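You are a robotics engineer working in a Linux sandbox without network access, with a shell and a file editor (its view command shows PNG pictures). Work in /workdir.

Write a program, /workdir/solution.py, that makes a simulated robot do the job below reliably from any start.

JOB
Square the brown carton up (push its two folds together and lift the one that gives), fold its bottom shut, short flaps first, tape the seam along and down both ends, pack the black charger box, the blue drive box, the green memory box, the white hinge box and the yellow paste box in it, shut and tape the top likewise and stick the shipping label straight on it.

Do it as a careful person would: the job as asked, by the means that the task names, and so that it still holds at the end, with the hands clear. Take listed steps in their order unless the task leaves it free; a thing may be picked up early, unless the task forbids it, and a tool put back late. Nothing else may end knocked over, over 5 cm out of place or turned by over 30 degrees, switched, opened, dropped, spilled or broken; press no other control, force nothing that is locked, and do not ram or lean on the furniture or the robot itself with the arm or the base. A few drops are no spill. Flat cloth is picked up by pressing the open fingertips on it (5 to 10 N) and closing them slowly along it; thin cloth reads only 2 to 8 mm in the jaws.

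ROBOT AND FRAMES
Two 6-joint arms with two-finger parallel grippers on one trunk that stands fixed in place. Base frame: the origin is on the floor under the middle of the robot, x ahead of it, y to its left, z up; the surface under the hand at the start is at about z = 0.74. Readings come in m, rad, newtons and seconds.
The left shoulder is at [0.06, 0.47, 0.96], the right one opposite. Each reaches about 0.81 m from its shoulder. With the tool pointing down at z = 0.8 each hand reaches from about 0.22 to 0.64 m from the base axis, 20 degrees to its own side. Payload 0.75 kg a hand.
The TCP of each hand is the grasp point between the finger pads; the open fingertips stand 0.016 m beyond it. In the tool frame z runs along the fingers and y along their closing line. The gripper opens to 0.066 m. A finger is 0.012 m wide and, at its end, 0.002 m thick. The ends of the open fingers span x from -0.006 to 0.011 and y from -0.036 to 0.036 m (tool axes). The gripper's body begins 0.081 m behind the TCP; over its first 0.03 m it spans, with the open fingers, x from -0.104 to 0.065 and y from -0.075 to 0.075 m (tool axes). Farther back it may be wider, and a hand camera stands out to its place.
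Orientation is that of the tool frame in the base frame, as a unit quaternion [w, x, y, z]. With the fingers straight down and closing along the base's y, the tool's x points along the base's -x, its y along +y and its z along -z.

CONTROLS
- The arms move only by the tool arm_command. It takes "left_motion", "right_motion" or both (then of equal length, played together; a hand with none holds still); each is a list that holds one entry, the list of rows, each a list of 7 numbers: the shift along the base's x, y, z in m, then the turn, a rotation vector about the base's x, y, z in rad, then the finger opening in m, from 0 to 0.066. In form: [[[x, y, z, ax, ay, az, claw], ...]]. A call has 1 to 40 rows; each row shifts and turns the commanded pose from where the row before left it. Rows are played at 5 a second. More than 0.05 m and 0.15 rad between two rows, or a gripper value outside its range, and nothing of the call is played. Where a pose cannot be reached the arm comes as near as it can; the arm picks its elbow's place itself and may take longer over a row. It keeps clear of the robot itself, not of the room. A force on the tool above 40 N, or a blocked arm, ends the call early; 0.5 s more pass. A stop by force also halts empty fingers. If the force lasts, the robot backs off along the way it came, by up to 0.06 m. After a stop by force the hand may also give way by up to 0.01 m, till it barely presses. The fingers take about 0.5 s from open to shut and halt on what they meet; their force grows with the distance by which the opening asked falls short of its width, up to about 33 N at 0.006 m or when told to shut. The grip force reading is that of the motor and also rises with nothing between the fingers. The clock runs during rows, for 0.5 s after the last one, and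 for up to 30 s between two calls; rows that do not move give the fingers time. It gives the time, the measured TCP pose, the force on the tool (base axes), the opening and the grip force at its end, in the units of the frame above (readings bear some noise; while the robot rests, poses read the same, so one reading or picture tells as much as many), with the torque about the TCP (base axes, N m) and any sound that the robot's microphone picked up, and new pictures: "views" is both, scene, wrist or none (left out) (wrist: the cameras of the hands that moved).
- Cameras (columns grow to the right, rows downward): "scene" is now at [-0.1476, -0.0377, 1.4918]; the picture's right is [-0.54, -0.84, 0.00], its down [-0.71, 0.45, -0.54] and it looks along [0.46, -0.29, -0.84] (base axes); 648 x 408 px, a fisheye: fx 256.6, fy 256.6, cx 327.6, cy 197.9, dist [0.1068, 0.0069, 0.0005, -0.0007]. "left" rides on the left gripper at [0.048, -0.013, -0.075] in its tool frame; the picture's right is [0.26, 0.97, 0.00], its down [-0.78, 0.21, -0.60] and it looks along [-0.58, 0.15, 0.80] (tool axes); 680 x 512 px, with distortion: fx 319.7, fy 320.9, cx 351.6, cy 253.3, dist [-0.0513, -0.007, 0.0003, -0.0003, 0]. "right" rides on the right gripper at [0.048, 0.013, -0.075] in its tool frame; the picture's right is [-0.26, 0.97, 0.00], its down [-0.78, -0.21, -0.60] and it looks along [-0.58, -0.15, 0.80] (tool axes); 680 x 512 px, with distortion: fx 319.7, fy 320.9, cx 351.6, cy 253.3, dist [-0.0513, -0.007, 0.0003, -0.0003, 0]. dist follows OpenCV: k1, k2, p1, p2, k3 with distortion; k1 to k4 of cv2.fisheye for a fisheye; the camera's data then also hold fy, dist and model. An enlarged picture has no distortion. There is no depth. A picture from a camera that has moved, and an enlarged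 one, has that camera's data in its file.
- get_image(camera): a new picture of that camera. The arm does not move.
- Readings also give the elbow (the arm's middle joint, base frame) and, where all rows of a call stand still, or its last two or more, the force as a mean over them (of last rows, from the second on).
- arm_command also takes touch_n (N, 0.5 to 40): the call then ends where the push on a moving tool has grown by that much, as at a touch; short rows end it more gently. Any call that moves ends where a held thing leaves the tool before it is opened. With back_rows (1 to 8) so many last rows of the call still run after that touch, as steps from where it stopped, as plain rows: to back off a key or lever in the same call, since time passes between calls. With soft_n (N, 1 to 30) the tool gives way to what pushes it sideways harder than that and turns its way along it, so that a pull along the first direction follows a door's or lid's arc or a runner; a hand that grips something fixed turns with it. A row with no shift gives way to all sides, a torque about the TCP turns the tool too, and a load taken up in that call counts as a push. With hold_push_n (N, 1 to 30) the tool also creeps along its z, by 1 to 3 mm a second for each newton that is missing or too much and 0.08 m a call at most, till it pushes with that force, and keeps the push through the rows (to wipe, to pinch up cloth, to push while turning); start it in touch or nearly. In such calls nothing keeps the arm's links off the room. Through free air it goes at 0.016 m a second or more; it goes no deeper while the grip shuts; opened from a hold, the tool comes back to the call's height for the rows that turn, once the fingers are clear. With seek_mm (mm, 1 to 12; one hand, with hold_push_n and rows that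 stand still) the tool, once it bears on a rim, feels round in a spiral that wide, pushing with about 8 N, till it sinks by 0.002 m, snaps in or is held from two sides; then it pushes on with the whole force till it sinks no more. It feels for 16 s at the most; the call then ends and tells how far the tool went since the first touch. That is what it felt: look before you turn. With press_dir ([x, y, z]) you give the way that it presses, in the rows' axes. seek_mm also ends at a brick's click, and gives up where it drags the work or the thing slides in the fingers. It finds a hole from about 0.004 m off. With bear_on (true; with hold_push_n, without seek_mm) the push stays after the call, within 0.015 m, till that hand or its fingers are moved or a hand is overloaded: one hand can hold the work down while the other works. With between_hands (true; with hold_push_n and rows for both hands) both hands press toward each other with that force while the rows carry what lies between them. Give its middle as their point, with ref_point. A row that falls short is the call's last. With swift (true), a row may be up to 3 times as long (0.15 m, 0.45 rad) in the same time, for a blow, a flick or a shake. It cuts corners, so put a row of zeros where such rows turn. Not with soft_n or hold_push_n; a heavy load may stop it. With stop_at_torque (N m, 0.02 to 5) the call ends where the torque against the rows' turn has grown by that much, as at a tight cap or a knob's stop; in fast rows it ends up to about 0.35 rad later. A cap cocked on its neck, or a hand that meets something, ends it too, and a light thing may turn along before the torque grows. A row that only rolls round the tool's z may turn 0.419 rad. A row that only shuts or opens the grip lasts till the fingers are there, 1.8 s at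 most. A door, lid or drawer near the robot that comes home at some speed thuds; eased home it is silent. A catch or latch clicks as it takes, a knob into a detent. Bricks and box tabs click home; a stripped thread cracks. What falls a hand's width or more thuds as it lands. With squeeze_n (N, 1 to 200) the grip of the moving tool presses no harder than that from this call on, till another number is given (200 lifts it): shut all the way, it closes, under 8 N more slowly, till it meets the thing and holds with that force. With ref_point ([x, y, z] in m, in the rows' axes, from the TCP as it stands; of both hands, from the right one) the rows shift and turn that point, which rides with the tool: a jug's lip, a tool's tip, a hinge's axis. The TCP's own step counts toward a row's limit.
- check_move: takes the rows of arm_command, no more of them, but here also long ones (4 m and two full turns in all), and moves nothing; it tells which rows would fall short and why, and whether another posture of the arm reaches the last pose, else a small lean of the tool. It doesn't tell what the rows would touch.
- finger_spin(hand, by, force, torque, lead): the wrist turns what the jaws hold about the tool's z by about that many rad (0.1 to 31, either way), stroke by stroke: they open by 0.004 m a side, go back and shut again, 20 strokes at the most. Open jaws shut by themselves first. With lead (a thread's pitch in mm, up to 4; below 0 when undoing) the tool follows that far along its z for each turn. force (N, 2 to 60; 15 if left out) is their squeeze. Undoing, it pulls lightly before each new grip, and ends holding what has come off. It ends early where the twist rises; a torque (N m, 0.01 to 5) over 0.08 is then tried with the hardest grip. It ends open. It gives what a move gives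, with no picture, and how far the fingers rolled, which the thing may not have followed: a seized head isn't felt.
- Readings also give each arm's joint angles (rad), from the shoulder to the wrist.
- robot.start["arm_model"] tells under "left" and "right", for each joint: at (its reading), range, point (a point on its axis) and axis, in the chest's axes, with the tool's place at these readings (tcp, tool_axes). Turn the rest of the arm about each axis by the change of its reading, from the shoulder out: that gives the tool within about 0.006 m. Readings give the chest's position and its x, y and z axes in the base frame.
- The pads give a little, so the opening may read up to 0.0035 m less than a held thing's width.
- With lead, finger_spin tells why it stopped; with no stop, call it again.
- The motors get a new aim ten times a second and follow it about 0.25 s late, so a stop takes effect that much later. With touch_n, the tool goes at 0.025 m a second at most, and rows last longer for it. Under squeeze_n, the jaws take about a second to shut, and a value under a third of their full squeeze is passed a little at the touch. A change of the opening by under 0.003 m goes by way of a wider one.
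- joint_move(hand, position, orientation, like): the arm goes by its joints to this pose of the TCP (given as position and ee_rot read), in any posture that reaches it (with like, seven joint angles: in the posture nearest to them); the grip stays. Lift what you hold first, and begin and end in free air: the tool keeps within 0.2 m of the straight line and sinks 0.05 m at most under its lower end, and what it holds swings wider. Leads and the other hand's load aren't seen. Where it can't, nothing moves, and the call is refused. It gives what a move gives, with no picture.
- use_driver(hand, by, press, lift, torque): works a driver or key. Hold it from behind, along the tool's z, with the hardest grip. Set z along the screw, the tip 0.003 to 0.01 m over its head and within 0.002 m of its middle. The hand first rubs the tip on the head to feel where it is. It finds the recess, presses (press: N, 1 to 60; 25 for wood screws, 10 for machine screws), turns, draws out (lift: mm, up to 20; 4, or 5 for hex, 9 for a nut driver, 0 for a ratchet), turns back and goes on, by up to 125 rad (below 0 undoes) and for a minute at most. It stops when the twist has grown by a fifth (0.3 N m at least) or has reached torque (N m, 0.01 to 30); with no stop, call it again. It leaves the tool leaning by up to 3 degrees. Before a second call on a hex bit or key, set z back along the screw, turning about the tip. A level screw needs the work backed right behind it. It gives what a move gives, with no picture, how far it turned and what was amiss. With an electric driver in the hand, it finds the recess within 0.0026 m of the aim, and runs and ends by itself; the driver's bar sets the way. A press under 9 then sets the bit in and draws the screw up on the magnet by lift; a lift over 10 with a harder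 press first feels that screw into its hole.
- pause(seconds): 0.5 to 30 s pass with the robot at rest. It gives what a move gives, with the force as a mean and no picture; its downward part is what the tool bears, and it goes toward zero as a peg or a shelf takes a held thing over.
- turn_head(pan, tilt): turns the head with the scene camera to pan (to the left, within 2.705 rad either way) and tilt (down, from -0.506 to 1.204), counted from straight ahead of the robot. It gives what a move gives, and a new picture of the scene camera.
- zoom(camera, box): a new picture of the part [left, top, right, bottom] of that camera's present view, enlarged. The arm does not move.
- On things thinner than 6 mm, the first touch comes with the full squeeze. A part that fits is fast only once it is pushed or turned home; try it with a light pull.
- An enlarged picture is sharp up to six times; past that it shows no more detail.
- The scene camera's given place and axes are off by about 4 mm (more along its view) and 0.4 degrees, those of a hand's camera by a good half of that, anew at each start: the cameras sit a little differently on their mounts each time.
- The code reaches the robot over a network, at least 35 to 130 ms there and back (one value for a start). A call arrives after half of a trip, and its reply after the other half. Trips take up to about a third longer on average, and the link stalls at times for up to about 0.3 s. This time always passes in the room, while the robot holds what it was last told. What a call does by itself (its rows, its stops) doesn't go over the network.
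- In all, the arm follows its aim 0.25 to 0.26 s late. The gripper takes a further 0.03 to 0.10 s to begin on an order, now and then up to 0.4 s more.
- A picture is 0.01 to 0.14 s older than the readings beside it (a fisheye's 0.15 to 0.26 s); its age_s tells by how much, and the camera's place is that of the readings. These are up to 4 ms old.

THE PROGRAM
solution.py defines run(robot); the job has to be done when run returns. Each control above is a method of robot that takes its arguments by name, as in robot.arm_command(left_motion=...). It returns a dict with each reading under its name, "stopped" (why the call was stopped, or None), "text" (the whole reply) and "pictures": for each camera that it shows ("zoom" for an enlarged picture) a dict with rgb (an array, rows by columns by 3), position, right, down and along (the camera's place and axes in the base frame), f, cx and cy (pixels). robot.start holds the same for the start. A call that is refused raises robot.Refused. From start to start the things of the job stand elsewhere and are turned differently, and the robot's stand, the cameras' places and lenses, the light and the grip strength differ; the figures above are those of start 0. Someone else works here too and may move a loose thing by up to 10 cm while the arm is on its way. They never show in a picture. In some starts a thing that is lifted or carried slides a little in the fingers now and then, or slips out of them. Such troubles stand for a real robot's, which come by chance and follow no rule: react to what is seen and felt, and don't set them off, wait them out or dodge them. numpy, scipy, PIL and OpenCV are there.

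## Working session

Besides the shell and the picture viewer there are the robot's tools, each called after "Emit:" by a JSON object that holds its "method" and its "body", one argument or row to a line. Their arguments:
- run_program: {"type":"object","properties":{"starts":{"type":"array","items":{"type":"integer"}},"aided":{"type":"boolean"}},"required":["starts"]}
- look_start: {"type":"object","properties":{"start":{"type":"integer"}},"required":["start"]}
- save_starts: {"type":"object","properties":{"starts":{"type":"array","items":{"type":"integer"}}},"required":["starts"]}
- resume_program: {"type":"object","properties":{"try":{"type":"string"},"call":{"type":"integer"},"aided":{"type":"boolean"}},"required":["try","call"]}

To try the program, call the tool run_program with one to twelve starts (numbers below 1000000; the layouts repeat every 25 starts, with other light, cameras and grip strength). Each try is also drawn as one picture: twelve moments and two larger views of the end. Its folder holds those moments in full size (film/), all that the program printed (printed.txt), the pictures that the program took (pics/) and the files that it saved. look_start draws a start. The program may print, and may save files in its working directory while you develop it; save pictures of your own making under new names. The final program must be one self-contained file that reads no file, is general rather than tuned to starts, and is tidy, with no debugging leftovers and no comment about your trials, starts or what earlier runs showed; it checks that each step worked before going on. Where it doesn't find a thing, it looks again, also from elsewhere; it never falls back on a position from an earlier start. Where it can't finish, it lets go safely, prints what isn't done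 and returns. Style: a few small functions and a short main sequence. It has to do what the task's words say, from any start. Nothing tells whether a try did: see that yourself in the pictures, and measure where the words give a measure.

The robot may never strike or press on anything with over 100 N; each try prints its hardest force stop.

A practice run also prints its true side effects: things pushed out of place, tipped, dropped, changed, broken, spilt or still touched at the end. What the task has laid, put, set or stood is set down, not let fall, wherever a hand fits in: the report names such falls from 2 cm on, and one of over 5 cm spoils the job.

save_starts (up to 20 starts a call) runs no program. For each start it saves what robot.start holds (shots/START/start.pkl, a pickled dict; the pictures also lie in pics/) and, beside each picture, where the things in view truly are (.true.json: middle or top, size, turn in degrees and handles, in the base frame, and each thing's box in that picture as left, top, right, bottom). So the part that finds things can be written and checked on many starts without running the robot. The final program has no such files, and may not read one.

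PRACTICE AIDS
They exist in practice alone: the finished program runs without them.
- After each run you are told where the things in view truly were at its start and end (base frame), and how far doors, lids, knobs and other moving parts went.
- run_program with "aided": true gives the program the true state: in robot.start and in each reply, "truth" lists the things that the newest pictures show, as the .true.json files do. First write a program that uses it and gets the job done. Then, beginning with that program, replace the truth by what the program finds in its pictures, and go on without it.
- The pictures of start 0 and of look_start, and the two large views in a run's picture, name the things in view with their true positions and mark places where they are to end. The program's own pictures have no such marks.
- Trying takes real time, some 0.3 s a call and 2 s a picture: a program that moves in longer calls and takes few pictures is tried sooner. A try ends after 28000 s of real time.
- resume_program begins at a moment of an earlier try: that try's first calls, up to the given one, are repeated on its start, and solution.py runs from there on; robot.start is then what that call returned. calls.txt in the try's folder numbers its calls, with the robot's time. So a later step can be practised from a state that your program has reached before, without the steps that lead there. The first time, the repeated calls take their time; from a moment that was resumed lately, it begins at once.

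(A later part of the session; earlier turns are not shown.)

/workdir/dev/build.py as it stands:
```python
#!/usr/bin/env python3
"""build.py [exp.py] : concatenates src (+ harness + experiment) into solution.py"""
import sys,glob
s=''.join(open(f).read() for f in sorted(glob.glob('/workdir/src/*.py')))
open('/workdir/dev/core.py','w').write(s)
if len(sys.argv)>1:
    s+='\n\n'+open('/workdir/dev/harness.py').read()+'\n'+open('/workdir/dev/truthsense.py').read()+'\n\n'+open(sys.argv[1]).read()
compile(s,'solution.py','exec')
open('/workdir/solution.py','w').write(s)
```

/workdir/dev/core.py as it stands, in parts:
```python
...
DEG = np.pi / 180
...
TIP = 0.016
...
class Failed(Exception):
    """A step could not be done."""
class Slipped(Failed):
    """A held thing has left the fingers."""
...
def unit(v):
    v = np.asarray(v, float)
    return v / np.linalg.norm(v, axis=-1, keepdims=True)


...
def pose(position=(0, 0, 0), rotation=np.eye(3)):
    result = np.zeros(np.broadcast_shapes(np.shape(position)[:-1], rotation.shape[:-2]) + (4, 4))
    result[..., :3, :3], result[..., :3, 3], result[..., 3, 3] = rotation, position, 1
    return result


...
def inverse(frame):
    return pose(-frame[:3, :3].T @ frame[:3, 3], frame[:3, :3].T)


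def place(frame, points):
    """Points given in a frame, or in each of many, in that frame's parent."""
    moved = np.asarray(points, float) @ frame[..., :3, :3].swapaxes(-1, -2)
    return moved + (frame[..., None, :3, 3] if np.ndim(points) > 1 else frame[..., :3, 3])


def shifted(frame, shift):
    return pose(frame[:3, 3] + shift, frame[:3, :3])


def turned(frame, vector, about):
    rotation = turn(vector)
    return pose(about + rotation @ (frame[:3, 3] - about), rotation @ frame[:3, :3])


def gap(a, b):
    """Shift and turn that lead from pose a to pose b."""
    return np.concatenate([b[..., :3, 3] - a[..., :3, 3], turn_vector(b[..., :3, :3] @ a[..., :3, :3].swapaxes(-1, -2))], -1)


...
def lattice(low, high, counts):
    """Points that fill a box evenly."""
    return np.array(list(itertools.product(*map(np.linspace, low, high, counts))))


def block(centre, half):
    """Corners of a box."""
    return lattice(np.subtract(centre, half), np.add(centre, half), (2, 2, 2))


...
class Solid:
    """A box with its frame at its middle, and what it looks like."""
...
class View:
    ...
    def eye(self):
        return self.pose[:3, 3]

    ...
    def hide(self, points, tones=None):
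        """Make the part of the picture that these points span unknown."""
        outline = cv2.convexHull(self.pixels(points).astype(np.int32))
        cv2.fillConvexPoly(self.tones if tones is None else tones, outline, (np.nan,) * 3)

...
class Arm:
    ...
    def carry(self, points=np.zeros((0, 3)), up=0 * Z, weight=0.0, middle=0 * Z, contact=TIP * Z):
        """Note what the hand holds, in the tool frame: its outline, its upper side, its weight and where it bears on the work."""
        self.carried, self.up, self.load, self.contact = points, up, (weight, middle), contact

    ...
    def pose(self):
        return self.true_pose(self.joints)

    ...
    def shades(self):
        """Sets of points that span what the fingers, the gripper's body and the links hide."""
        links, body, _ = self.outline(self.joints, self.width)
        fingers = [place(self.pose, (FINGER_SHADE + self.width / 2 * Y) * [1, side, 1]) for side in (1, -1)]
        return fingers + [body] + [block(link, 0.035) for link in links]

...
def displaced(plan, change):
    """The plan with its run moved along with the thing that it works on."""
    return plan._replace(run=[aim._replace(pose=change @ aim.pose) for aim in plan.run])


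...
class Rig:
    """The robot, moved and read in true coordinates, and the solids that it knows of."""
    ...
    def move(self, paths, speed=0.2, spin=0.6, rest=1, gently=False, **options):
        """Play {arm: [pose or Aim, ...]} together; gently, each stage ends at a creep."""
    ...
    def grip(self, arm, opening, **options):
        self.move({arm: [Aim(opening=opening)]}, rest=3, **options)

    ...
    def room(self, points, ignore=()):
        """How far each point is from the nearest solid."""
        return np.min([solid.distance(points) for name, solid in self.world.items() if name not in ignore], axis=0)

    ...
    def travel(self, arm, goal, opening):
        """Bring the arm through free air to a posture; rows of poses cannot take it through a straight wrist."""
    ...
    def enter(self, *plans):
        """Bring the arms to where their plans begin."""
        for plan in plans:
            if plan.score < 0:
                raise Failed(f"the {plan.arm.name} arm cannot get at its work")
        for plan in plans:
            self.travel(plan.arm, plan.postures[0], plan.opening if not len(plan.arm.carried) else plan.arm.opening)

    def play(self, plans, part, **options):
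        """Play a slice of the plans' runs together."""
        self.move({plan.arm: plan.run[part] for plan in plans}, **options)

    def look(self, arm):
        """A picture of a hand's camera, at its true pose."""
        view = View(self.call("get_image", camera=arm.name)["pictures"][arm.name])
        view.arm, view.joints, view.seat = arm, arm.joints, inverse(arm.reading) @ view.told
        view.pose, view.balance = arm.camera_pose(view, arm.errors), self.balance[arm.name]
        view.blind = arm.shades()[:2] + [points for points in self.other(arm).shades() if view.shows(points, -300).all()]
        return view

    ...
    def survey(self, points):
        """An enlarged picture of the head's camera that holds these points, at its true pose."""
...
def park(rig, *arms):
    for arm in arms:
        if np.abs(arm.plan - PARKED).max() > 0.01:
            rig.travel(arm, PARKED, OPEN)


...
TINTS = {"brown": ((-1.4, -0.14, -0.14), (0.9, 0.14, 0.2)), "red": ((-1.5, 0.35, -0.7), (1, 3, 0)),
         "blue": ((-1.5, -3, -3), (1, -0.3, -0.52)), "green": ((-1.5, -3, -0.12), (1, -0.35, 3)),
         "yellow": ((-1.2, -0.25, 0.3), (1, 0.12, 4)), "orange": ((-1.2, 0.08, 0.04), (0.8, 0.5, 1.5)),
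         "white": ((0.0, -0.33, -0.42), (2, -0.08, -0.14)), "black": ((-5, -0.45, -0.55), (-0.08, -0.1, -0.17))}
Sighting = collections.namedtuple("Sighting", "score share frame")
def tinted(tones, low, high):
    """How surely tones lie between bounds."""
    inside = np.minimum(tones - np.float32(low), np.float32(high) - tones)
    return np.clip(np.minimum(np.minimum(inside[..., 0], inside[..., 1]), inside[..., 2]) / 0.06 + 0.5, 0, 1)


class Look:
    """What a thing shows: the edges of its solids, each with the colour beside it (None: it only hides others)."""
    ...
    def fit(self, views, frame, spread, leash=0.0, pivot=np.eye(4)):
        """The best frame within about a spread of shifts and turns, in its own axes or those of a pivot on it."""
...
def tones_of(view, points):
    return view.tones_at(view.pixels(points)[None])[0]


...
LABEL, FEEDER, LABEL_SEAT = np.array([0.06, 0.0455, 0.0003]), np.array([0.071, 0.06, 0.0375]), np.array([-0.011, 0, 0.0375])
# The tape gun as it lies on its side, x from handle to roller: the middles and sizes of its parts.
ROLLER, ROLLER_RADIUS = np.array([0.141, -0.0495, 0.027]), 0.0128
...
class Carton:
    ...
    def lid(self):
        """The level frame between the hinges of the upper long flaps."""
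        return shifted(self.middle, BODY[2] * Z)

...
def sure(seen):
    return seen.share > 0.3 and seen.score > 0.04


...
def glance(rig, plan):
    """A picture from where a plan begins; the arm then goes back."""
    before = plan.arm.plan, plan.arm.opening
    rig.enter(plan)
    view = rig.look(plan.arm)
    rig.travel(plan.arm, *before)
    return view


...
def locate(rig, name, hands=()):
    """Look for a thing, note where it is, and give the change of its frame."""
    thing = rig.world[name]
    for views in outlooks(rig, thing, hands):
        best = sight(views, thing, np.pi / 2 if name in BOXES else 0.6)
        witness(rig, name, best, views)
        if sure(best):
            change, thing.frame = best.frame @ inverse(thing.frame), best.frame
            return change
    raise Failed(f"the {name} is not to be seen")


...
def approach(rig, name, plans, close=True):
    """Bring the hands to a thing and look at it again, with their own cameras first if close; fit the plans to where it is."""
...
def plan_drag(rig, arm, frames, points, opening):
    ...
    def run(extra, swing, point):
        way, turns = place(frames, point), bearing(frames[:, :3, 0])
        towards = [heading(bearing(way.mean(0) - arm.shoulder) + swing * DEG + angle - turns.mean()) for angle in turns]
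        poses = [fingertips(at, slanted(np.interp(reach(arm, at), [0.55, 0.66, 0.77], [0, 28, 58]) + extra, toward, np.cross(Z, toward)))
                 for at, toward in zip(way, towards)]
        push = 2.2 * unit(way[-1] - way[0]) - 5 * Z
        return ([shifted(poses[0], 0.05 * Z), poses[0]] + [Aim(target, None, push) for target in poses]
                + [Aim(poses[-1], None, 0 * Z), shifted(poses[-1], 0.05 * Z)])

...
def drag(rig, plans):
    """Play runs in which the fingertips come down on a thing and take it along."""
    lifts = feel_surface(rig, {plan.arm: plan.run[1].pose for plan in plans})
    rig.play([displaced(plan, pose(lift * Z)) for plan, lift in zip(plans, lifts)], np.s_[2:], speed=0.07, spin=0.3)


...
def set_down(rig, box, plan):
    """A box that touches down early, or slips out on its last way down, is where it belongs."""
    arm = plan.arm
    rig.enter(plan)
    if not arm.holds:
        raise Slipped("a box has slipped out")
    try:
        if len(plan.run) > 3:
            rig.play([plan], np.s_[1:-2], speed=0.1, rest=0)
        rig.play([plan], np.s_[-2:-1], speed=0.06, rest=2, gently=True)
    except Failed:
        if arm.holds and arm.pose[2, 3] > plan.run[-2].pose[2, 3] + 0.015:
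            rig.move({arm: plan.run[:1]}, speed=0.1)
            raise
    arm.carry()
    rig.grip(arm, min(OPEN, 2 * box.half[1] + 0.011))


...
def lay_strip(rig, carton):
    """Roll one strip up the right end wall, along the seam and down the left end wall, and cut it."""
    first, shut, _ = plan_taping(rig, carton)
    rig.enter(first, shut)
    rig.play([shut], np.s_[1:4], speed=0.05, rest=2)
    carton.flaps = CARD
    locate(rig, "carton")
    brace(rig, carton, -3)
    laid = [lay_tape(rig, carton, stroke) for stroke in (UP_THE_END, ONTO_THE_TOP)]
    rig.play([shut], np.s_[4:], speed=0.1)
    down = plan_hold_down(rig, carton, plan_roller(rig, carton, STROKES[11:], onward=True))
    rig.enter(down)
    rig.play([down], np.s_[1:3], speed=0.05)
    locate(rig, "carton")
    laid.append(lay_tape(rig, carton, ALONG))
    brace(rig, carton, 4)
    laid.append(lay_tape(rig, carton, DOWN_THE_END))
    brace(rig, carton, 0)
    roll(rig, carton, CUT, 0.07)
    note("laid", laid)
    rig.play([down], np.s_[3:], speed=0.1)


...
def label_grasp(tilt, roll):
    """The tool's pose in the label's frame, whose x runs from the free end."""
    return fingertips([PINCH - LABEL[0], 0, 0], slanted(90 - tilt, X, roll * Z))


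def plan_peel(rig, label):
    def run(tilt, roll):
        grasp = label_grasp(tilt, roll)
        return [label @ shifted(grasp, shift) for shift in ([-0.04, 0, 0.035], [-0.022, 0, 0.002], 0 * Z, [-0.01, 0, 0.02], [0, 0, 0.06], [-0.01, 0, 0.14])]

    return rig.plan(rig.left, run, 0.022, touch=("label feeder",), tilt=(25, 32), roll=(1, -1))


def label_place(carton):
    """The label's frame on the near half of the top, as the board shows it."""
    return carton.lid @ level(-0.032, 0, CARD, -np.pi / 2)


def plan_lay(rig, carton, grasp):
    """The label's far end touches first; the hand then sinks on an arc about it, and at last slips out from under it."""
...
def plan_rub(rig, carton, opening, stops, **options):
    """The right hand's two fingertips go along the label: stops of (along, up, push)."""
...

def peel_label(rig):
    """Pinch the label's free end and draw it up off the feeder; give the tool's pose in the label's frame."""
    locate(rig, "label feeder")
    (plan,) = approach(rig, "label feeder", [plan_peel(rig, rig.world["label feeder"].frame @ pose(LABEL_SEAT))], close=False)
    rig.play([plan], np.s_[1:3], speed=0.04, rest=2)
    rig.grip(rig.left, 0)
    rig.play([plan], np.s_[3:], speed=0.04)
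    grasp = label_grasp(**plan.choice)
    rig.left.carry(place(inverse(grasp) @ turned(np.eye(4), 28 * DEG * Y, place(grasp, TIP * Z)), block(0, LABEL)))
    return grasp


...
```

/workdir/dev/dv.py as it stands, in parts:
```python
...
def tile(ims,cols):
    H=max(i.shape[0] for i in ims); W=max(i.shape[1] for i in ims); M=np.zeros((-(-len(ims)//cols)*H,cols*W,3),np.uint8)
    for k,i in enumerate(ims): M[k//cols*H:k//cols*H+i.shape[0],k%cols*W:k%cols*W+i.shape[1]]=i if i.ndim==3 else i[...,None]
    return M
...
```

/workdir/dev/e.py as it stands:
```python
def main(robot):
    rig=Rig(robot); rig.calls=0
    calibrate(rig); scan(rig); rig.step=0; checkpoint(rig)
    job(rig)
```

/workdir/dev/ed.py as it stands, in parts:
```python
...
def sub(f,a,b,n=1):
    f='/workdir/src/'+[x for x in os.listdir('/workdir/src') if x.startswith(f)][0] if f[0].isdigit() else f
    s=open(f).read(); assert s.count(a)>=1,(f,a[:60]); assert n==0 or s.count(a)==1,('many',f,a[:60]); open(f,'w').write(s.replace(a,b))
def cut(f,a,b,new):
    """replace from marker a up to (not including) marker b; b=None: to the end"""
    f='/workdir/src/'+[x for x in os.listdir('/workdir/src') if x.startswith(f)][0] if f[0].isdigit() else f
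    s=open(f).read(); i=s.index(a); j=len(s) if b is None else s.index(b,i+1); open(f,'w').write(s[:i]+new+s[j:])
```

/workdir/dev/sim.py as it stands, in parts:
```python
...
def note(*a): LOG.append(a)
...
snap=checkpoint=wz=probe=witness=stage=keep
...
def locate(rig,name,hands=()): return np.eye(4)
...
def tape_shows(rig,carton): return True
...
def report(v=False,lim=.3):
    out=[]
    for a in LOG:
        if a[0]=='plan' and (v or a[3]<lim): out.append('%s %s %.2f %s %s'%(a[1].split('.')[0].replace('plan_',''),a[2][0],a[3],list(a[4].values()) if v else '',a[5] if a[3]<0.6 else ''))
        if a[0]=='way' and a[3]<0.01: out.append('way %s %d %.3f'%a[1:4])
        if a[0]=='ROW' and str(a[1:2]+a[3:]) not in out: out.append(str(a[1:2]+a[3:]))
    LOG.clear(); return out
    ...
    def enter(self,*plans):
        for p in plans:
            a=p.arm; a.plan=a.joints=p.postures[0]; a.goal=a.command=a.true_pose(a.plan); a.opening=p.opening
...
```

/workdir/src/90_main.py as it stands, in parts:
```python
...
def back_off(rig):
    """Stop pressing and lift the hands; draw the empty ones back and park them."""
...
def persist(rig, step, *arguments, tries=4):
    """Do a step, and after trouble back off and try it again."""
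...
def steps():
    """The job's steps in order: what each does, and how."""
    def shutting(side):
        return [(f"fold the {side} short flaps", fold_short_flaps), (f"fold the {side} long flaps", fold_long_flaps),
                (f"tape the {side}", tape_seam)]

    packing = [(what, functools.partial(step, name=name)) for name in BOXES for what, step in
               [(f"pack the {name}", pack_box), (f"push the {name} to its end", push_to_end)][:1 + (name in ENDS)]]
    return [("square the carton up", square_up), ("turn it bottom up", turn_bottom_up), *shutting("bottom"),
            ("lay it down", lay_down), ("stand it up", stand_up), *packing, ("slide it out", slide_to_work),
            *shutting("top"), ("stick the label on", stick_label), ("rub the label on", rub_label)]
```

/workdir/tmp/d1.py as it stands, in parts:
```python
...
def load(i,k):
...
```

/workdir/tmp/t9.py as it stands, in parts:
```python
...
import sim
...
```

```bash
cd /workdir; cat tmp/v3.py; echo ----; cat tmp/v1.py; echo ----; cat dev/ed.py dev/lg.sh; cat src/30_calibrate.py
```

```text
import sys; sys.path.insert(0,'/workdir/dev')
from data import *
d='/workdir/runs/070_start10/'; rig=thaw(d+'ck_473.pkl'); c=rig.world['carton']; F=label_place(c)
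for f in ('463_label.pkl','479_step17.pkl'):
    v=unpack_view(thaw(d+f))
    for up,dx in ((.09,.013),(0,0)):
        P=place(F@pose([dx,0,up])@turned(np.eye(4),(28 if up else 0)*DEG*Y,np.array([PINCH-LABEL[0],0,0])),lattice([0,-.04,0],[.055,.04,0],(10,14,1)))
        w=tinted(tones_of(v,P),*TINTS['white']); print(f,up,np.isfinite(w).mean(),np.nanmean(w))
    s=Look([(Solid(pose(),LABEL),'white')],.01).fit([v],F,[.012,.012,0,0,0,.1]); print(s[:2],gap(F,s.frame))
----
import sys; sys.path.insert(0,'/workdir/dev')
from data import *
def unrolled(c,views):
    """the seam's surroundings unrolled: right wall, top, left wall"""
    out=[]
    for v in views:
        s,x=np.meshgrid(np.arange(-.205,.205,.0008),np.arange(-.05,.05,.0008))
        over=np.maximum(np.abs(s)-BODY[1],0); P=place(c.lid,np.stack([x,np.clip(s,-BODY[1],BODY[1]),CARD-over],-1))
        N=np.where((over>0)[...,None],np.sign(s)[...,None]*c.lid[:3,1],Z); f=(unit(v.eye-P)*N).sum(-1)*v.shows(P)
        out.append((f,v.sample(P)))
    k=np.argmax([f for f,_ in out],0); return np.take_along_axis(np.array([im for _,im in out]),k[None,...,None],0)[0]
if __name__=='__main__':
    ims=[]
    for pat in sys.argv[1:]:
      for f in sorted(glob.glob('/workdir/runs/'+pat+'/[0-9][0-9][0-9]_tape.pkl')):
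        d=thaw(f); im=unrolled(d['carton'],[unpack_view(v) for v in d['views']]).copy(); cv2.putText(im,f.split('_start')[1][:-9],(3,14),0,.5,(255,255,0),1); ims.append(im)
    save('a',tile(ims,2) if 0 else np.vstack([np.hstack(r) for r in zip(ims[::2],(ims+[0*ims[0]])[1::2])]),1)
----
import os
os.chdir('/workdir')
def sub(f,a,b,n=1):
    f='/workdir/src/'+[x for x in os.listdir('/workdir/src') if x.startswith(f)][0] if f[0].isdigit() else f
    s=open(f).read(); assert s.count(a)>=1,(f,a[:60]); assert n==0 or s.count(a)==1,('many',f,a[:60]); open(f,'w').write(s.replace(a,b))
def cut(f,a,b,new):
    """replace from marker a up to (not including) marker b; b=None: to the end"""
    f='/workdir/src/'+[x for x in os.listdir('/workdir/src') if x.startswith(f)][0] if f[0].isdigit() else f
    s=open(f).read(); i=s.index(a); j=len(s) if b is None else s.index(b,i+1); open(f,'w').write(s[:i]+new+s[j:])
#!/bin/bash
# lg.sh run start from to : compact log between calls
cd /workdir; awk -v a=${3:-0} -v b=${4:-9999} '{n=substr($1,2)+0} $1~/^\[[0-9]+\]/ && n>=a && n<=b' runs/$1_start$2/log.txt | grep -vE "\] (way|plan|box|CHECKPOINT|bundle|scan|snap) " | grep -E "${G:-.}" | sed -E "s/ \[[-0-9. ]{20,}\]//g; s/ r[0-9.]+ F/ F/g; s/\[ +/[/g; s/ +/ /g; s/([^0-9])0\./\1./g; s/'//g" | cut -c1-${W:-190}


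# ---------------------------------------------------------------- calibration

PARKED = np.array([-0.1, -0.35, 1.75, 0.0, 1.55, -0.1])
LOOKOUTS = np.array([[0.94, -0.2, 1.97, -0.29, 0.85, 0.66], [0.89, -0.19, 2.4, -1.22, 0.74, 0.26],
                     [1.12, 0.06, 1.59, -0.66, 1.46, -0.99], [0.84, 0.7, 0.89, -0.47, 1.7, 0.22],
                     [0.9, 0.3, 1.4, 0.1, 1.0, 1.4], [0.53, -0.06, 2.3, 1.15, 0.55, -0.34],
                     [-0.25, -0.06, 2.25, 0.99, 1.17, -1.14], [-0.45, -0.54, 2.31, 0.84, 1.6, -0.82]])


def joint_path(arm, joints, steps=8):
    """Poses that lead the arm straight through its joint space to these angles."""
    return [arm.true_pose(q) for q in np.linspace(arm.plan, joints, steps + 1)[1:]]


def parked(arm):
    return Plan(1, arm, {}, [], PARKED[None], OPEN)


def park(rig, *arms):
    for arm in arms:
        if np.abs(arm.plan - PARKED).max() > 0.01:
            rig.travel(arm, PARKED, OPEN)


def find_tracks(views):
    """Marks seen in several pictures: rows of (mark, picture), their slopes, and the marks' rough places."""
    sift, found = cv2.SIFT_create(nfeatures=900, contrastThreshold=0.02), []
    for view in views:
        grey = cv2.cvtColor(view.rgb, cv2.COLOR_RGB2GRAY)
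        keys, codes = sift.detectAndCompute(grey, None)
        pixels = np.array([key.pt for key in keys]) - 0.25
        found.append((view.slopes(pixels), view.rays(pixels), np.sqrt(codes / codes.sum(1, keepdims=True))))
    first = np.cumsum([0] + [len(f[0]) for f in found])
    links = []
    for i, j in itertools.combinations(range(len(views)), 2):
        if not (views[i].arm or views[j].arm):
            continue
        distance = 2 - 2 * found[i][2] @ found[j][2].T
        nearest = np.partition(distance, 1, axis=1)
        a = np.flatnonzero(nearest[:, 0] < 0.55 * nearest[:, 1])
        b = distance[a].argmin(1)
        normal = unit(np.cross(found[i][1][a], views[j].eye - views[i].eye))
        likely = np.abs((normal * found[j][1][b]).sum(1)) < 0.2
        likely &= np.linalg.norm(found[i][0][a] - found[j][0][b], axis=1) > 0.01
        a, b = a[likely], b[likely]
        if len(a) >= 12:
            _, good = cv2.findEssentialMat(found[i][0][a], found[j][0][b], np.eye(3), cv2.RANSAC, 0.99, 0.003, 300)
            if good is not None and good.sum() >= 10:
                links += list(np.c_[a + first[i], b + first[j]][good.ravel() > 0])
    graph = sparse.coo_matrix((np.ones(len(links)), np.transpose(links)), shape=(first[-1],) * 2)
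    groups = sparse.csgraph.connected_components(graph, directed=False)[1]
    owner = np.repeat(np.arange(len(views)), np.diff(first))
    slopes, rays = (np.vstack([f[k] for f in found]) for k in (0, 1))
    eyes = np.array([view.eye for view in views])
    rows, marks = [], []
    for group in np.flatnonzero(np.bincount(groups) >= 3):
        keys = np.flatnonzero(groups == group)
        across = np.eye(3) - rays[keys, :, None] * rays[keys, None, :]
        mark = np.linalg.lstsq(across.sum(0), np.einsum("nij,nj->i", across, eyes[owner[keys]]), rcond=None)[0]
        if len(set(owner[keys])) == len(keys) and 0.15 < mark[0] < 1 and 0.65 < mark[2] < 1.1:
            rows += [(len(marks), owner[key], key) for key in keys]
            marks.append(mark)
    rows = np.array(rows)
    return rows[:, :2], slopes[rows[:, 2]], np.array(marks)


def camera_poses(rig, views, errors):
    left, right, head = np.split(errors, [len(ARM_ERRORS), 2 * len(ARM_ERRORS)])
    return np.array([v.arm.camera_pose(v, left if v.arm.side > 0 else right) if v.arm
                     else v.told @ pose(head[:3], turn(head[3:])) for v in views])


def error_prior(rig, spread):
    """The weights of the errors: whatever its joints' offsets, a hand that points down before its shoulder is read nearly right."""
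    pulls = []
    for arm in rig.arms:
        joints, _ = arm.solve(pose([0.5, arm.shoulder[1], 0.9], aim(-Z, Y)), PARKED)
        pulls.append(np.transpose([(arm.true_pose(joints, step) - arm.chain(joints)[0])[:3, 3] for step in np.diag(ARM_ERRORS)]))
    pull = sparse.block_diag(pulls + [np.zeros((1, 6))]).toarray() / 0.0015
    return np.eye(len(spread)) + pull.T @ pull


def adjust_bundle(rig, views):
    """The errors of both arms and the head that make all pictures agree, and the share of marks that fit."""
    rows, slopes, marks = find_tracks(views)
    mark, owner = rows.T
    spread = np.r_[ARM_ERRORS, ARM_ERRORS, HEAD_ERRORS]
    focal = np.array([min(view.focal[0], 600) for view in views])[owner, None]
    errors, prior = np.zeros(len(spread)), error_prior(rig, spread)
    for count, tolerance in enumerate(np.r_[np.geomspace(30, 0.6, 10), [0.6] * 4]):
        cameras = camera_poses(rig, views, errors * spread)
        if count % 5 == 0:
            pull = np.array([[gap(a, b) / 0.01 for a, b in zip(cameras, camera_poses(rig, views, (errors + step) * spread))]
                             for step in 0.01 * np.eye(len(spread))]).transpose(1, 2, 0)
        offset, axes = marks[mark] - cameras[owner, :3, 3], cameras[owner, :3, :3]
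        local = np.einsum("nij,ni->nj", axes, offset)
        miss = (local[:, :2] / local[:, 2:] - slopes) * focal
        weight = 1 / np.sqrt(1 + (miss ** 2).sum(1, keepdims=True) / tolerance ** 2)
        lens = np.concatenate([np.tile(np.eye(2), (len(mark), 1, 1)), -(local[:, :2] / local[:, 2:])[:, :, None]], 2)
        by_mark = lens @ axes.transpose(0, 2, 1) * (weight * focal / local[:, 2:])[:, :, None]
        by_error = np.concatenate([-by_mark, np.cross(by_mark, offset[:, None])], 2) @ pull[owner]
        both = np.concatenate([by_mark, by_error, (miss * weight)[:, :, None]], 2)
        sums = np.zeros((len(marks), 3, both.shape[2]))
        np.add.at(sums, mark, by_mark.transpose(0, 2, 1) @ both)
        solved = np.linalg.solve(sums[:, :, :3] + 10 * np.eye(3), sums[:, :, 3:])
        flat = both[:, :, 3:].reshape(2 * len(mark), -1)
        system = flat.T @ flat - np.einsum("nij,nik->jk", sums[:, :, 3:], solved)
        step = -np.linalg.solve(system[:-1, :-1] + prior, system[:-1, -1] + prior @ errors)
        errors += step
        marks -= solved[:, :, -1] + solved[:, :, :-1] @ step
    fits = np.linalg.norm(miss, axis=1) < 1.5
    note("bundle", len(marks), np.bincount(owner[fits], minlength=len(views)), np.median(np.linalg.norm(miss, axis=1)), errors)
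    return errors * spread, fits.mean()


def calibrate(rig):
    """Learn how far the arms and the head truly stand from their readings."""
    rig.move({arm: [shifted(arm.goal, max(0, 1.0 - arm.goal[2, 3]) * Z)] for arm in rig.arms})
    for arm in rig.arms:
        rig.sync(arm)
    views = []
    for left, right in zip(LOOKOUTS[::-1], LOOKOUTS):
        rig.move({rig.left: joint_path(rig.left, left), rig.right: joint_path(rig.right, right)},
                 speed=0.24, spin=0.7, rest=3)
        views += [rig.look(arm) for arm in rig.arms]
    rig.move({arm: joint_path(arm, PARKED) for arm in rig.arms}, speed=0.24, spin=0.7)
    rig.turn_head(-0.1, 0.85)
    views += [rig.survey(block([x, y, 0.8], [0.1, 0.15, 0.06])) for x, y in
              ((0.7, -0.25), (0.7, 0.05), (0.65, 0.4), (0.45, 0.3), (0.48, 0.05))]
    errors, share = adjust_bundle(rig, views)
    if share < 0.6:
        raise Failed("the cameras' pictures do not agree")
    rig.left.errors, rig.right.errors, rig.head_errors = np.split(errors, [len(ARM_ERRORS), 2 * len(ARM_ERRORS)])
    for arm in rig.arms:
        arm.goal = arm.true_pose(arm.plan)
    white_balance(rig, views)
```

```bash
cd /workdir; python3 dev/build.py; python3 tmp/v3.py; cat tmp/f2.py; ls runs/070_start10 | tr '\n' ' ' | cut -c1-3000
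```

```text
463_label.pkl 0.09 1.0 0.47974402
463_label.pkl 0 0.9142857142857143 0.23774177
(np.float32(0.08909934), np.float64(0.2914057413736979)) [ 0.03  -0.001  0.     0.     0.    -0.   ]
479_step17.pkl 0.09 1.0 0.0
479_step17.pkl 0 1.0 0.97792774
(np.float32(0.67881525), np.float64(0.7853242590072307)) [-0.002  0.002  0.     0.     0.    -0.001]
import re,glob,sys,numpy as np
for d in sorted(glob.glob('/workdir/runs/%s_start*'%sys.argv[1])):
    L=[l for l in open(d+'/log.txt').read().split('\n') if re.match(r'\[\d+\] (t\d+ |SEE|plan plan_drag)',l)]
    pl=None
    for k,l in enumerate(L):
        if 'plan_drag' in l: pl=l
        m=re.match(r'\[(\d+)\] SEE (\w+) (\w+) \S+ \S+ moved (\S+) (\S+) \S+ (\S+) err (\S+) (\S+)',l)
        if m and m.group(2) in('blue','green','black','white','yellow') and k>3 and all(' t' in x[:8] for x in L[k-3:k]):
            P=[re.search(r'([LR]) p\[([^\]]*)\] e\[([^\]]*)\] r\S+ F\[([^\]]*)\] w(\S+)',x) for x in L[k-2:k]]
            if not all(P): continue
            (a,e,F),(b,_,_)=[[np.array(p.group(j).split(),float) for j in (2,3,4)] for p in P]
            if b[2]-a[2]>.065 or b[2]-a[2]<.03: continue
            sh=np.array([.06,.47 if P[0].group(1)=='L' else -.47]); r=a[:2]-sh; R=np.linalg.norm(r); u=r/R; mv=(b-a)[:2]*1000; miss=np.array([float(m.group(4))-float(m.group(7)),float(m.group(5))-float(m.group(8))])
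            print(d.split('t')[-1],m.group(1),m.group(2)[:3],P[0].group(1),'R%.2f'%R,'out%.0f side%.0f'%(mv@u,u[0]*mv[1]-u[1]*mv[0]),'e%d F%d'%(e[2],F[2]),'lag%.0f'%(-miss@mv/np.linalg.norm(mv)),'turn',m.group(6))
044_see1_black.pkl 048_see2_black.pkl 051_see3_black.pkl 055_see4_black.pkl 060_see5_carton.pkl 066_see6_carton.pkl 078_see7_carton.pkl 079_step00.pkl 084_see8_carton.pkl 093_see9_carton.pkl 094_step01.pkl 099_see10_carton.pkl 103_short.pkl 107_see11_carton.pkl 108_step02.pkl 114_long.pkl 118_see12_carton.pkl 119_step03.pkl 120_see13_tape.pkl 122_see14_tape.pkl 130_see15_carton.pkl 131_see16_held.pkl 135_see17_held.pkl 143_see18_carton.pkl 144_see19_held.pkl 149_see20_held.pkl 162_see21_carton.pkl 163_see22_tape.pkl 170_tape.pkl 171_step04.pkl 176_see23_carton.pkl 184_see24_carton.pkl 185_step05.pkl 190_see25_carton.pkl 198_see26_carton.pkl 199_step06.pkl 200_see27_carton.pkl 201_see28_blue.pkl 203_see29_blue.pkl 207_see30_blue.pkl 210_see31_blue.pkl 224_step07.pkl 225_see32_carton.pkl 226_see33_green.pkl 228_see34_green.pkl 232_see35_green.pkl 235_see36_green.pkl 249_step08.pkl 250_see37_carton.pkl 251_see38_black.pkl 253_see39_black.pkl 263_step09.pkl 264_see40_carton.pkl 265_see41_white.pkl 267_see42_white.pkl 271_see43_white.pkl 274_see44_white.pkl 284_step10.pkl 285_see45_carton.pkl 286_see46_yellow.pkl 288_see47_yellow.pkl 292_see48_yellow.pkl 295_see49_yellow.pkl 299_see50_yellow.pkl 302_see51_yellow.pkl 306_see52_yellow.pkl 309_see53_yellow.pkl 313_see54_yellow.pkl 316_see55_yellow.pkl 320_see56_yellow.pkl 323_see57_yellow.pkl 329_see58_carton.pkl 330_see59_yellow.pkl 332_see60_yellow.pkl 336_see61_yellow.pkl 339_see62_yellow.pkl 345_see63_carton.pkl 346_see64_yellow.pkl 348_see65_yellow.pkl 352_see66_yellow.pkl 355_see67_yellow.pkl 365_step11.pkl 370_see68_carton.pkl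 378_see69_carton.pkl 379_step12.pkl 382_see70_carton.pkl 386_short.pkl 390_see71_carton.pkl 391_step13.pkl 397_long.pkl 401_see72_carton.pkl 402_step14.pkl 403_see73_tape.pkl 405_see74_tape.pkl 413_see75_carton.pkl 414_see76_held.pkl 418_see77_held.pkl 426_see78_carton.pkl 427_see79_held.pkl 432_see80_held.pkl 444_see81_carton.pkl 445_see82_tape.pkl 452_tape.pkl 453_step15.pkl 454_see83_label.pkl 457_see84_label.pkl 461_see85_carton.pkl 463_label.pkl 472_label.pkl 473_step16.pkl 479_step17.pkl calls.txt ck_108.pkl ck_119.pkl ck_171.pkl ck_185.pkl ck_199.pkl ck_224.pkl ck_249.pkl ck_263.pkl ck_284.pkl ck_365.pkl ck_379.pkl ck_391.pkl ck_402.pkl ck_42.pkl ck_453.pkl ck_473.pkl ck_479.pkl ck_79.pkl ck_94.pkl film film.png log.txt pics printed.txt raw.pkl s079_step00.png s094_step01.png s103_short.png s108_step02.png s114_long.png s119_step03.png s171_step04.png s185_step05.png s199_step06.png s224_step07.png s249_step08.png s263_step09.png s284_step10.png s365_step11.png s379_step12.png s386_short.png s391_step13.png s397_long.png s402_step14.png s453_step15.png s463_label.png s472_label.png s473_step16.png s479_step17.png solution.py 
```

```bash
cd /workdir; cat > tmp/e1.py <<'EOF'
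import sys; sys.path.insert(0,'/workdir/dev')
from ed import *
sub('60',"push = 2.2 * unit(way[-1] - way[0]) - 5 * Z","push = 3.2 * unit(way[-1] - way[0]) - 8 * Z")
sub('60',"displaced(plan, pose(lift * Z)) for plan, lift in zip(plans, lifts)], np.s_[2:]","displaced(plan, pose((lift - 0.001) * Z)) for plan, lift in zip(plans, lifts)], np.s_[2:]")
sub('50',"""        if sure(best):
            change, thing.frame""","""        if sure(best) and (best.share > 0.45 or not all(view.arm for view in views)):
            change, thing.frame""")
# carton looked at again over it
sub('65',"""    arm = plan.arm
    rig.enter(plan)
    if not arm.holds:
        raise Slipped("a box has slipped out")
    try:
        if len(plan.run) > 3:
            rig.play""","""    arm, stowing = plan.arm, len(plan.run) > 3
    rig.enter(plan)
    if not arm.holds:
        raise Slipped("a box has slipped out")
    if stowing:
        (plan,) = approach(rig, "carton", [plan], close=False)
    try:
        if stowing:
            rig.play""")
sub('65',"""    rig.enter(plan)
    rig.play([plan], np.s_[1:2], speed=0.12, rest=0)""","""    (plan,) = approach(rig, "carton", [plan], close=False)
    rig.play([plan], np.s_[1:2], speed=0.12, rest=0)""")
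sub('20',"""        for plan in plans:
            self.travel(plan.arm, plan.postures[0], plan.opening if not len(plan.arm.carried) else plan.arm.opening)""",
"""        for plan in plans:
            opening = plan.arm.opening if len(plan.arm.carried) else plan.opening
            if np.abs(plan.postures[0] - plan.arm.plan).max() > 0.002 or opening != plan.arm.opening:
                self.travel(plan.arm, plan.postures[0], opening)""")
sub('70',"""    rig.enter(first, shut)
    rig.play([shut], np.s_[1:4]""","""    first, shut = approach(rig, "carton", [first, shut], close=False)
    rig.play([shut], np.s_[1:4]""")
cut('75',"def peel_label",None,'''def find_label(rig, carton):
    """A sighting of the label about where it belongs on the carton."""
    locate(rig, "carton")
    look = Look([(Solid(pose(), LABEL), "white")], 0.01)
    seen = look.fit([rig.survey(carton.corners)], label_place(carton), [0.012, 0.012, 0, 0, 0, 0.1])
    note("label", seen.share, gap(label_place(carton), seen.frame))
    return seen


def peel_label(rig):
    """Pinch the label's free end and draw it up off the feeder; it then hangs from the fingers at a slant."""
    arm = rig.left
    locate(rig, "label feeder")
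    (plan,) = approach(rig, "label feeder", [plan_peel(rig, rig.world["label feeder"].frame @ pose(LABEL_SEAT))], close=False)
    rig.play([plan], np.s_[1:3], speed=0.04, rest=2)
    rig.grip(arm, 0)
    arm.hold = label_grasp(**plan.choice)
    hanging = inverse(arm.hold) @ turned(np.eye(4), 28 * DEG * Y, place(arm.hold, TIP * Z))
    rig.play([plan], np.s_[3:], speed=0.04)
    arm.carry(place(hanging, lattice(-LABEL, LABEL, (8, 6, 1))))


def hover_label(rig, carton):
    """Bring the label over its place, see that it is in the fingers, and give the plan to lay it."""
    arm = rig.left
    locate(rig, "carton")
    outline, arm.carried = arm.carried, arm.carried[:0]
    lay = plan_lay(rig, carton, arm.hold)
    arm.carried = outline
    (lay,) = approach(rig, "carton", [lay], close=False)
    points = place(arm.pose, outline)
    white = tinted(tones_of(rig.survey(points), points), *TINTS["white"])
    note("label in hand", np.nanmean(white))
    snap(rig, "label", block(carton.lid[:3, 3], [0.1, 0.12, 0.04]))
    snap(rig, "labelw", arm=arm)
    arm.carry()
    if np.nansum(white) < 0.12 * np.isfinite(white).sum():
        raise Failed("the label is not between the fingers")
    return lay


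def lay_label(rig, carton, lay):
    """The right hand holds the label's far half down while the left one lets go."""
    rig.play([lay], np.s_[1:6], speed=0.03)
    press = plan_rub(rig, carton, 0.04, [(0.035, 0.06, 0), (0.035, 0.002, 0), (0.035, 0, 5), (0.035, 0, 0), (0.035, 0.05, 0)])
    rig.enter(press)
    rig.play([press], np.s_[1:3], speed=0.05)
    rig.move({rig.left: [lay.run[6]._replace(opening=0.009)]}, speed=0.01, rest=3)
    rig.play([lay], np.s_[7:8], speed=0.02)
    rig.play([lay], np.s_[8:], speed=0.08)
    rig.play([press], np.s_[3:], speed=0.08)
    park(rig, *rig.arms)


def stick_label(rig, carton):
    if not len(rig.left.carried):
        if find_label(rig, carton).share > 0.45:
            return
        peel_label(rig)
    lay_label(rig, carton, hover_label(rig, carton))
    if not sure(find_label(rig, carton)):
        raise Failed("the label does not lie on the carton")


def rub_label(rig, carton):
    """Press the label on all over, and see that it lies straight."""
    stops = [stop for along in (0.045, 0.015, -0.015, -0.045) for stop in ((along, 0.012, 0), (along, 0, 6), (along, 0.012, 0))]
    for opening in (0.062, 0.02):
        plan = plan_rub(rig, carton, opening, [(0.045, 0.04, 0)] + stops + [(-0.045, 0.04, 0)])
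        rig.play(approach(rig, "carton", [plan], close=False), np.s_[1:], speed=0.05)
    park(rig, rig.right)
    seen = find_label(rig, carton)
    if not sure(seen) or abs(gap(label_place(carton), seen.frame)[5]) > 8 * DEG:
        raise Failed("the label does not lie straight")
''')
sub('90','''    return [("square the carton up", square_up),''','''    return [("square the carton up", square_up),''')
open('/workdir/src/90_main.py','a').write('''

def let_go(rig):
    """Lower what the hands still hold on to what lies under it, open them and park them."""
    for arm in rig.arms:
        with contextlib.suppress(Failed):
            for _ in range(4 * bool(len(arm.carried))):
                rig.move({arm: [shifted(arm.goal, -rig.room(place(arm.goal, arm.carried)).min() * Z)]}, speed=0.05)
        arm.carry()
    with contextlib.suppress(Failed):
        back_off(rig)


def run(robot):
    rig, to_do = Rig(robot), steps()
    try:
        persist(rig, calibrate)
        persist(rig, scan)
        while to_do:
            persist(rig, lambda rig: to_do[0][1](rig, rig.world["carton"]))
            to_do.pop(0)
        print("The carton is packed, taped and labelled.")
    except Exception as trouble:
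        let_go(rig)
        print(f"Stopped, as {trouble}. Not done: {', '.join(what for what, _ in to_do)}.")
''')
EOF
python3 tmp/e1.py; python3 dev/build.py dev/e.py; cat tmp/d4.py; ls tmp/dry | head -30; sed -n 1,200p dev/sim.py
```

```text
from d1 import *
sim.WHY=False
exec(open('t9.py').read().split('sim.WHY=False')[1].split('for i in map')[0])
for a in sys.argv[1:]:
    i,k,*n=map(int,a.split('_')); rig=load(i,k); t=time.time(); out=[]
    try:
        for k in range(k,k+(n+[1])[0]): steps()[k][1](rig,rig.world['carton']); out+=['%d:%s'%(k,rooms())]
    except Failed as e: out+=[rooms(),'FAIL',str(e)]
    print(a,*out,'%.0fs'%(time.time()-t),flush=True)
w0_0.pkl
w0_1.pkl
w0_10.pkl
w0_11.pkl
w0_12.pkl
w0_13.pkl
w0_14.pkl
w0_15.pkl
w0_16.pkl
w0_17.pkl
w0_18.pkl
w0_19.pkl
w0_2.pkl
w0_3.pkl
w0_4.pkl
w0_5.pkl
w0_6.pkl
w0_7.pkl
w0_8.pkl
w0_9.pkl
w10_0.pkl
w10_1.pkl
w10_10.pkl
w10_11.pkl
w10_12.pkl
w10_13.pkl
w10_14.pkl
w10_15.pkl
w10_16.pkl
w10_17.pkl
"""offline kinematic stand-in: from sim import *; rig=layout(i)"""
import sys,glob,json,pickle,builtins,os,types,time
_src=''.join(open(f).read() for f in sorted(glob.glob('/workdir/src/*.py')))+open('/workdir/dev/harness.py').read()+open('/workdir/dev/truthsense.py').read()
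exec(compile(_src,'core','exec'),globals())
LOG=[]
STARTS=[i for i in range(25) if i!=19]
def note(*a): LOG.append(a)
def keep(*a,**k): pass
snap=checkpoint=wz=probe=witness=stage=keep
def _fake(self,control,**k):
    self.calls=getattr(self,'calls',0)+1
    for a in self.arms:
        a.joints=a.plan; a.reading=a.command; a.width=a.opening+(0 if not len(a.carried) else .02 if a.opening==0 else .006)
        if a.name+'_motion' in k: self.t=getattr(self,'t',0)+(0.2*len(k[a.name+'_motion'][0])+0.6)/sum('_motion' in x for x in k)
    return {'stopped':None,'text':''}
Rig.call=_fake
_row=Arm.row
def _checked(self,aim):
    before=self.plan; r=_row(self,aim); q,sp=self.posture(aim.pose,self.plan)
    m=min(15*sp,(q-self.limits[0]).min(),(self.limits[1]-q).min(),0.9-np.abs(q-before).max())
    if m<0.02: LOG.append(('ROW',self.name,round(m,2),sys._getframe(3).f_code.co_name))
    return r
Arm.row=_checked
def locate(rig,name,hands=()): return np.eye(4)
def find_lean(rig,carton): carton.lean=0
def find_hold(rig): pass
def find_folds(rig,carton,numbers): return [90]
def find_carton(rig,expected,former): rig.world['carton']=expected; return True
def tape_shows(rig,carton): return True
def layout(i):
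    rig=Rig(types.SimpleNamespace(start=pickle.load(open(f'/workdir/shots/{i}/start.pkl','rb'))))
    for a in rig.arms: a.plan=a.joints=PARKED.copy(); a.goal=a.command=a.reading=a.true_pose(a.plan)
    rig.world,rig.zone=thaw(f'/workdir/tmp/world{i}.pkl'); LOG.clear()
    return rig
_plan=Rig.plan
def _why(self,arm,make,opening,touch=(),beside=None,onward=False,**ch):
    p=_plan(self,arm,make,opening,touch,beside,onward,**ch); q=p.postures
    if not WHY: LOG[-1]=LOG[-1]+('',); return p
    R={'q%d'%(j+1):np.minimum(q[:,j]-arm.limits[0,j],arm.limits[1,j]-q[:,j])/0.25 for j in range(6)}
    R['sing']=(q[:,4]*np.sign(q[0,4])-0.1)/0.25
    R['jump']=np.r_[0.8-np.abs(np.diff(q,axis=0)).max(-1),1]/0.25
    poses=densified(np.array([[arm.goal]*onward+[a.pose for a in p.run if a.pose is not None]]))[0]
    R['reach']=(15*arm.solve(poses,q[0])[1]-0.05)/0.25
    links,body,ends=arm.outline(q,opening); n=len(q)
    for k,s in self.world.items():
        k2=k[:5]
        R['link/'+k2]=(s.distance(links).reshape(n,-1).min(1)-0.04)/0.025; R['body/'+k2]=s.distance(body).reshape(n,-1).min(1)/0.025
        if k not in touch: R['end/'+k2]=s.distance(ends).reshape(n,-1).min(1)/0.025
    c=self.clearance(arm,q,opening,touch,beside)/0.025
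    k=min(R,key=lambda k:R[k].min()); why='%s@%.0f%%'%(k,100*R[k].argmin()/len(R[k])) if R[k].min()<c+1e-6 else 'other'
    LOG[-1]=LOG[-1]+(why,); return p
WHY=True
Rig.plan=_why
_sweep=Rig.sweep
def _sw(self,points):
    s=_sweep(self,points); k=min((k for k in self.world if k not in('table','carton')),key=lambda k:self.world[k].distance(s.points).min())
    LOG.append(('plan','sweep','-',s.score,{},k[:5])); return s
Rig.sweep=_sw
def report(v=False,lim=.3):
    out=[]
    for a in LOG:
        if a[0]=='plan' and (v or a[3]<lim): out.append('%s %s %.2f %s %s'%(a[1].split('.')[0].replace('plan_',''),a[2][0],a[3],list(a[4].values()) if v else '',a[5] if a[3]<0.6 else ''))
        if a[0]=='way' and a[3]<0.01: out.append('way %s %d %.3f'%a[1:4])
        if a[0]=='ROW' and str(a[1:2]+a[3:]) not in out: out.append(str(a[1:2]+a[3:]))
    LOG.clear(); return out
def lenient():
    def enter(self,*plans):
        for p in plans:
            a=p.arm; a.plan=a.joints=p.postures[0]; a.goal=a.command=a.true_pose(a.plan); a.opening=p.opening
    Rig.enter=enter; Rig.travel=lambda self,a,q,o:(setattr(a,'plan',q),setattr(a,'goal',a.true_pose(q)))
```

```bash
cd /workdir; cat > tmp/e1.py <<'EOF'
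import sys; sys.path.insert(0,'/workdir/dev')
from ed import *
sub('20','''what the fingers, the gripper's body and the links hide."""''','''what the fingers, their load, the gripper's body and the links hide."""''')
sub('20',"return fingers + [body] + [block(link, 0.035) for link in links]","return fingers + [place(self.pose, np.vstack([self.carried, TIP * Z])), body] + [block(link, 0.035) for link in links]")
sub('20',"arm.shades()[:2] + [points","arm.shades()[:3] + [points")
sub('75','''    points = place(arm.pose, outline)
    white = tinted(tones_of(rig.survey(points), points), *TINTS["white"])''','''    arm.carry()
    points = place(arm.pose, outline)
    white = tinted(tones_of(rig.survey(points), points), *TINTS["white"])''')
sub('75','''    snap(rig, "labelw", arm=arm)
    arm.carry()
''','''    snap(rig, "labelw", arm=arm)
''')
sub('/workdir/dev/sim.py',"def tape_shows(rig,carton): return True","""def tape_shows(rig,carton): return True
Rig.survey=lambda self,p:None
def tones_of(v,p): return np.tile([1,-.2,-.3],(len(p),1))
def find_label(rig,carton): return Sighting(1,float(hasattr(rig.left,'hold')),label_place(carton))""")
EOF
python3 tmp/e1.py; python3 dev/build.py dev/e.py; cd tmp; (timeout 500 python3 d4.py 0_17_3 > o1.txt 2>&1 &) ; timeout 500 python3 d4.py 3_7_4; sleep 5; cat o1.txt
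```

```text
3_7_4 7:dL sR 8: 9:dR sR 10: 4s
Traceback (most recent call last):
  File "/workdir/tmp/d4.py", line 7, in <module>
    for k in range(k,k+(n+[1])[0]): steps()[k][1](rig,rig.world['carton']); out+=['%d:%s'%(k,rooms())]
                                    ~~~~~~~~~~~~~^^^^^^^^^^^^^^^^^^^^^^^^^
  File "core", line 2113, in tape_seam
  File "core", line 1943, in take_gun
  File "core", line 1040, in at_home
  File "core", line 79, in gap
TypeError: 'NoneType' object is not subscriptable
```

```bash
cd /workdir/tmp; timeout 500 python3 d4.py 0_18_2 5_18_2; cat > t1.py <<'EOF'
from d1 import *
sim.WHY=False
rig=load(0,17); g=rig.world['tape gun']; print(g.__dict__.keys()); g.__dict__.pop('home',None)
steps()[17][1](rig,rig.world['carton']); print(report())
rig.left.carry(block(0,.02)); rig.move({rig.left:[shifted(rig.left.goal,.05*X)]}); print(rig.left.goal[:3,3]); let_go(rig); print(report())
EOF
timeout 500 python3 t1.py
```

```text
0_18_2 18: 19: 1s
5_18_2 18: 19: 1s
dict_keys(['frame', 'home'])Traceback (most recent call last):
  File "/workdir/tmp/t1.py", line 4, in <module>
    steps()[17][1](rig,rig.world['carton']); print(report())
    ~~~~~~~~~~~~~~^^^^^^^^^^^^^^^^^^^^^^^^^
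  File "core", line 2113, in tape_seam
  File "core", line 1941, in take_gun
sim.Failed: the tape gun's handle is not between the fingers
```

```bash
cd /workdir/tmp; python3 - <<'EOF'
import sys; sys.path.insert(0,'/workdir/dev')
from ed import *
sub('/workdir/dev/sim.py',"        if a.name+'_motion' in k: self.t","        if sys._getframe(3).f_code.co_name=='take_gun' and a.opening==0: a.width=.02\n        if a.name+'_motion' in k: self.t")
EOF
timeout 500 python3 t1.py
```

```text
dict_keys(['frame', 'home'])
[]Traceback (most recent call last):
  File "/workdir/tmp/t1.py", line 5, in <module>
    rig.left.carry(block(0,.02)); rig.move({rig.left:[shifted(rig.left.goal,.05*X)]}); print(rig.left.goal[:3,3]); let_go(rig); print(report())
                   ~~~~~^^^^^^^
  File "core", line 117, in block
  File "core", line 112, in lattice
TypeError: 'numpy.float64' object is not iterable
```

```bash
cd /workdir/tmp; sed -i 's/block(0,.02)/block(0*Z,.02)/; s/^steps()\[17\].*//' t1.py; timeout 500 python3 t1.py; cd ..; python3 dev/build.py dev/e.py
```

```text
dict_keys(['frame', 'home'])
Traceback (most recent call last):
  File "/workdir/tmp/t1.py", line 5, in <module>
    rig.left.carry(block(0*Z,.02)); rig.move({rig.left:[shifted(rig.left.goal,.05*X)]}); print(rig.left.goal[:3,3]); let_go(rig); print(report())
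                                    ~~~~~~~~^^^^^^^^^^^^^^^^^^^^^^^^^^^^^^^^^^^^^^^^^^^
  File "core", line 521, in move
  File "/workdir/dev/sim.py", line 14, in _fake
    if sys._getframe(3).f_code.co_name=='take_gun' and a.opening==0: a.width=.02
       ~~~~~~~~~~~~~^^^
ValueError: call stack is not deep enough
```

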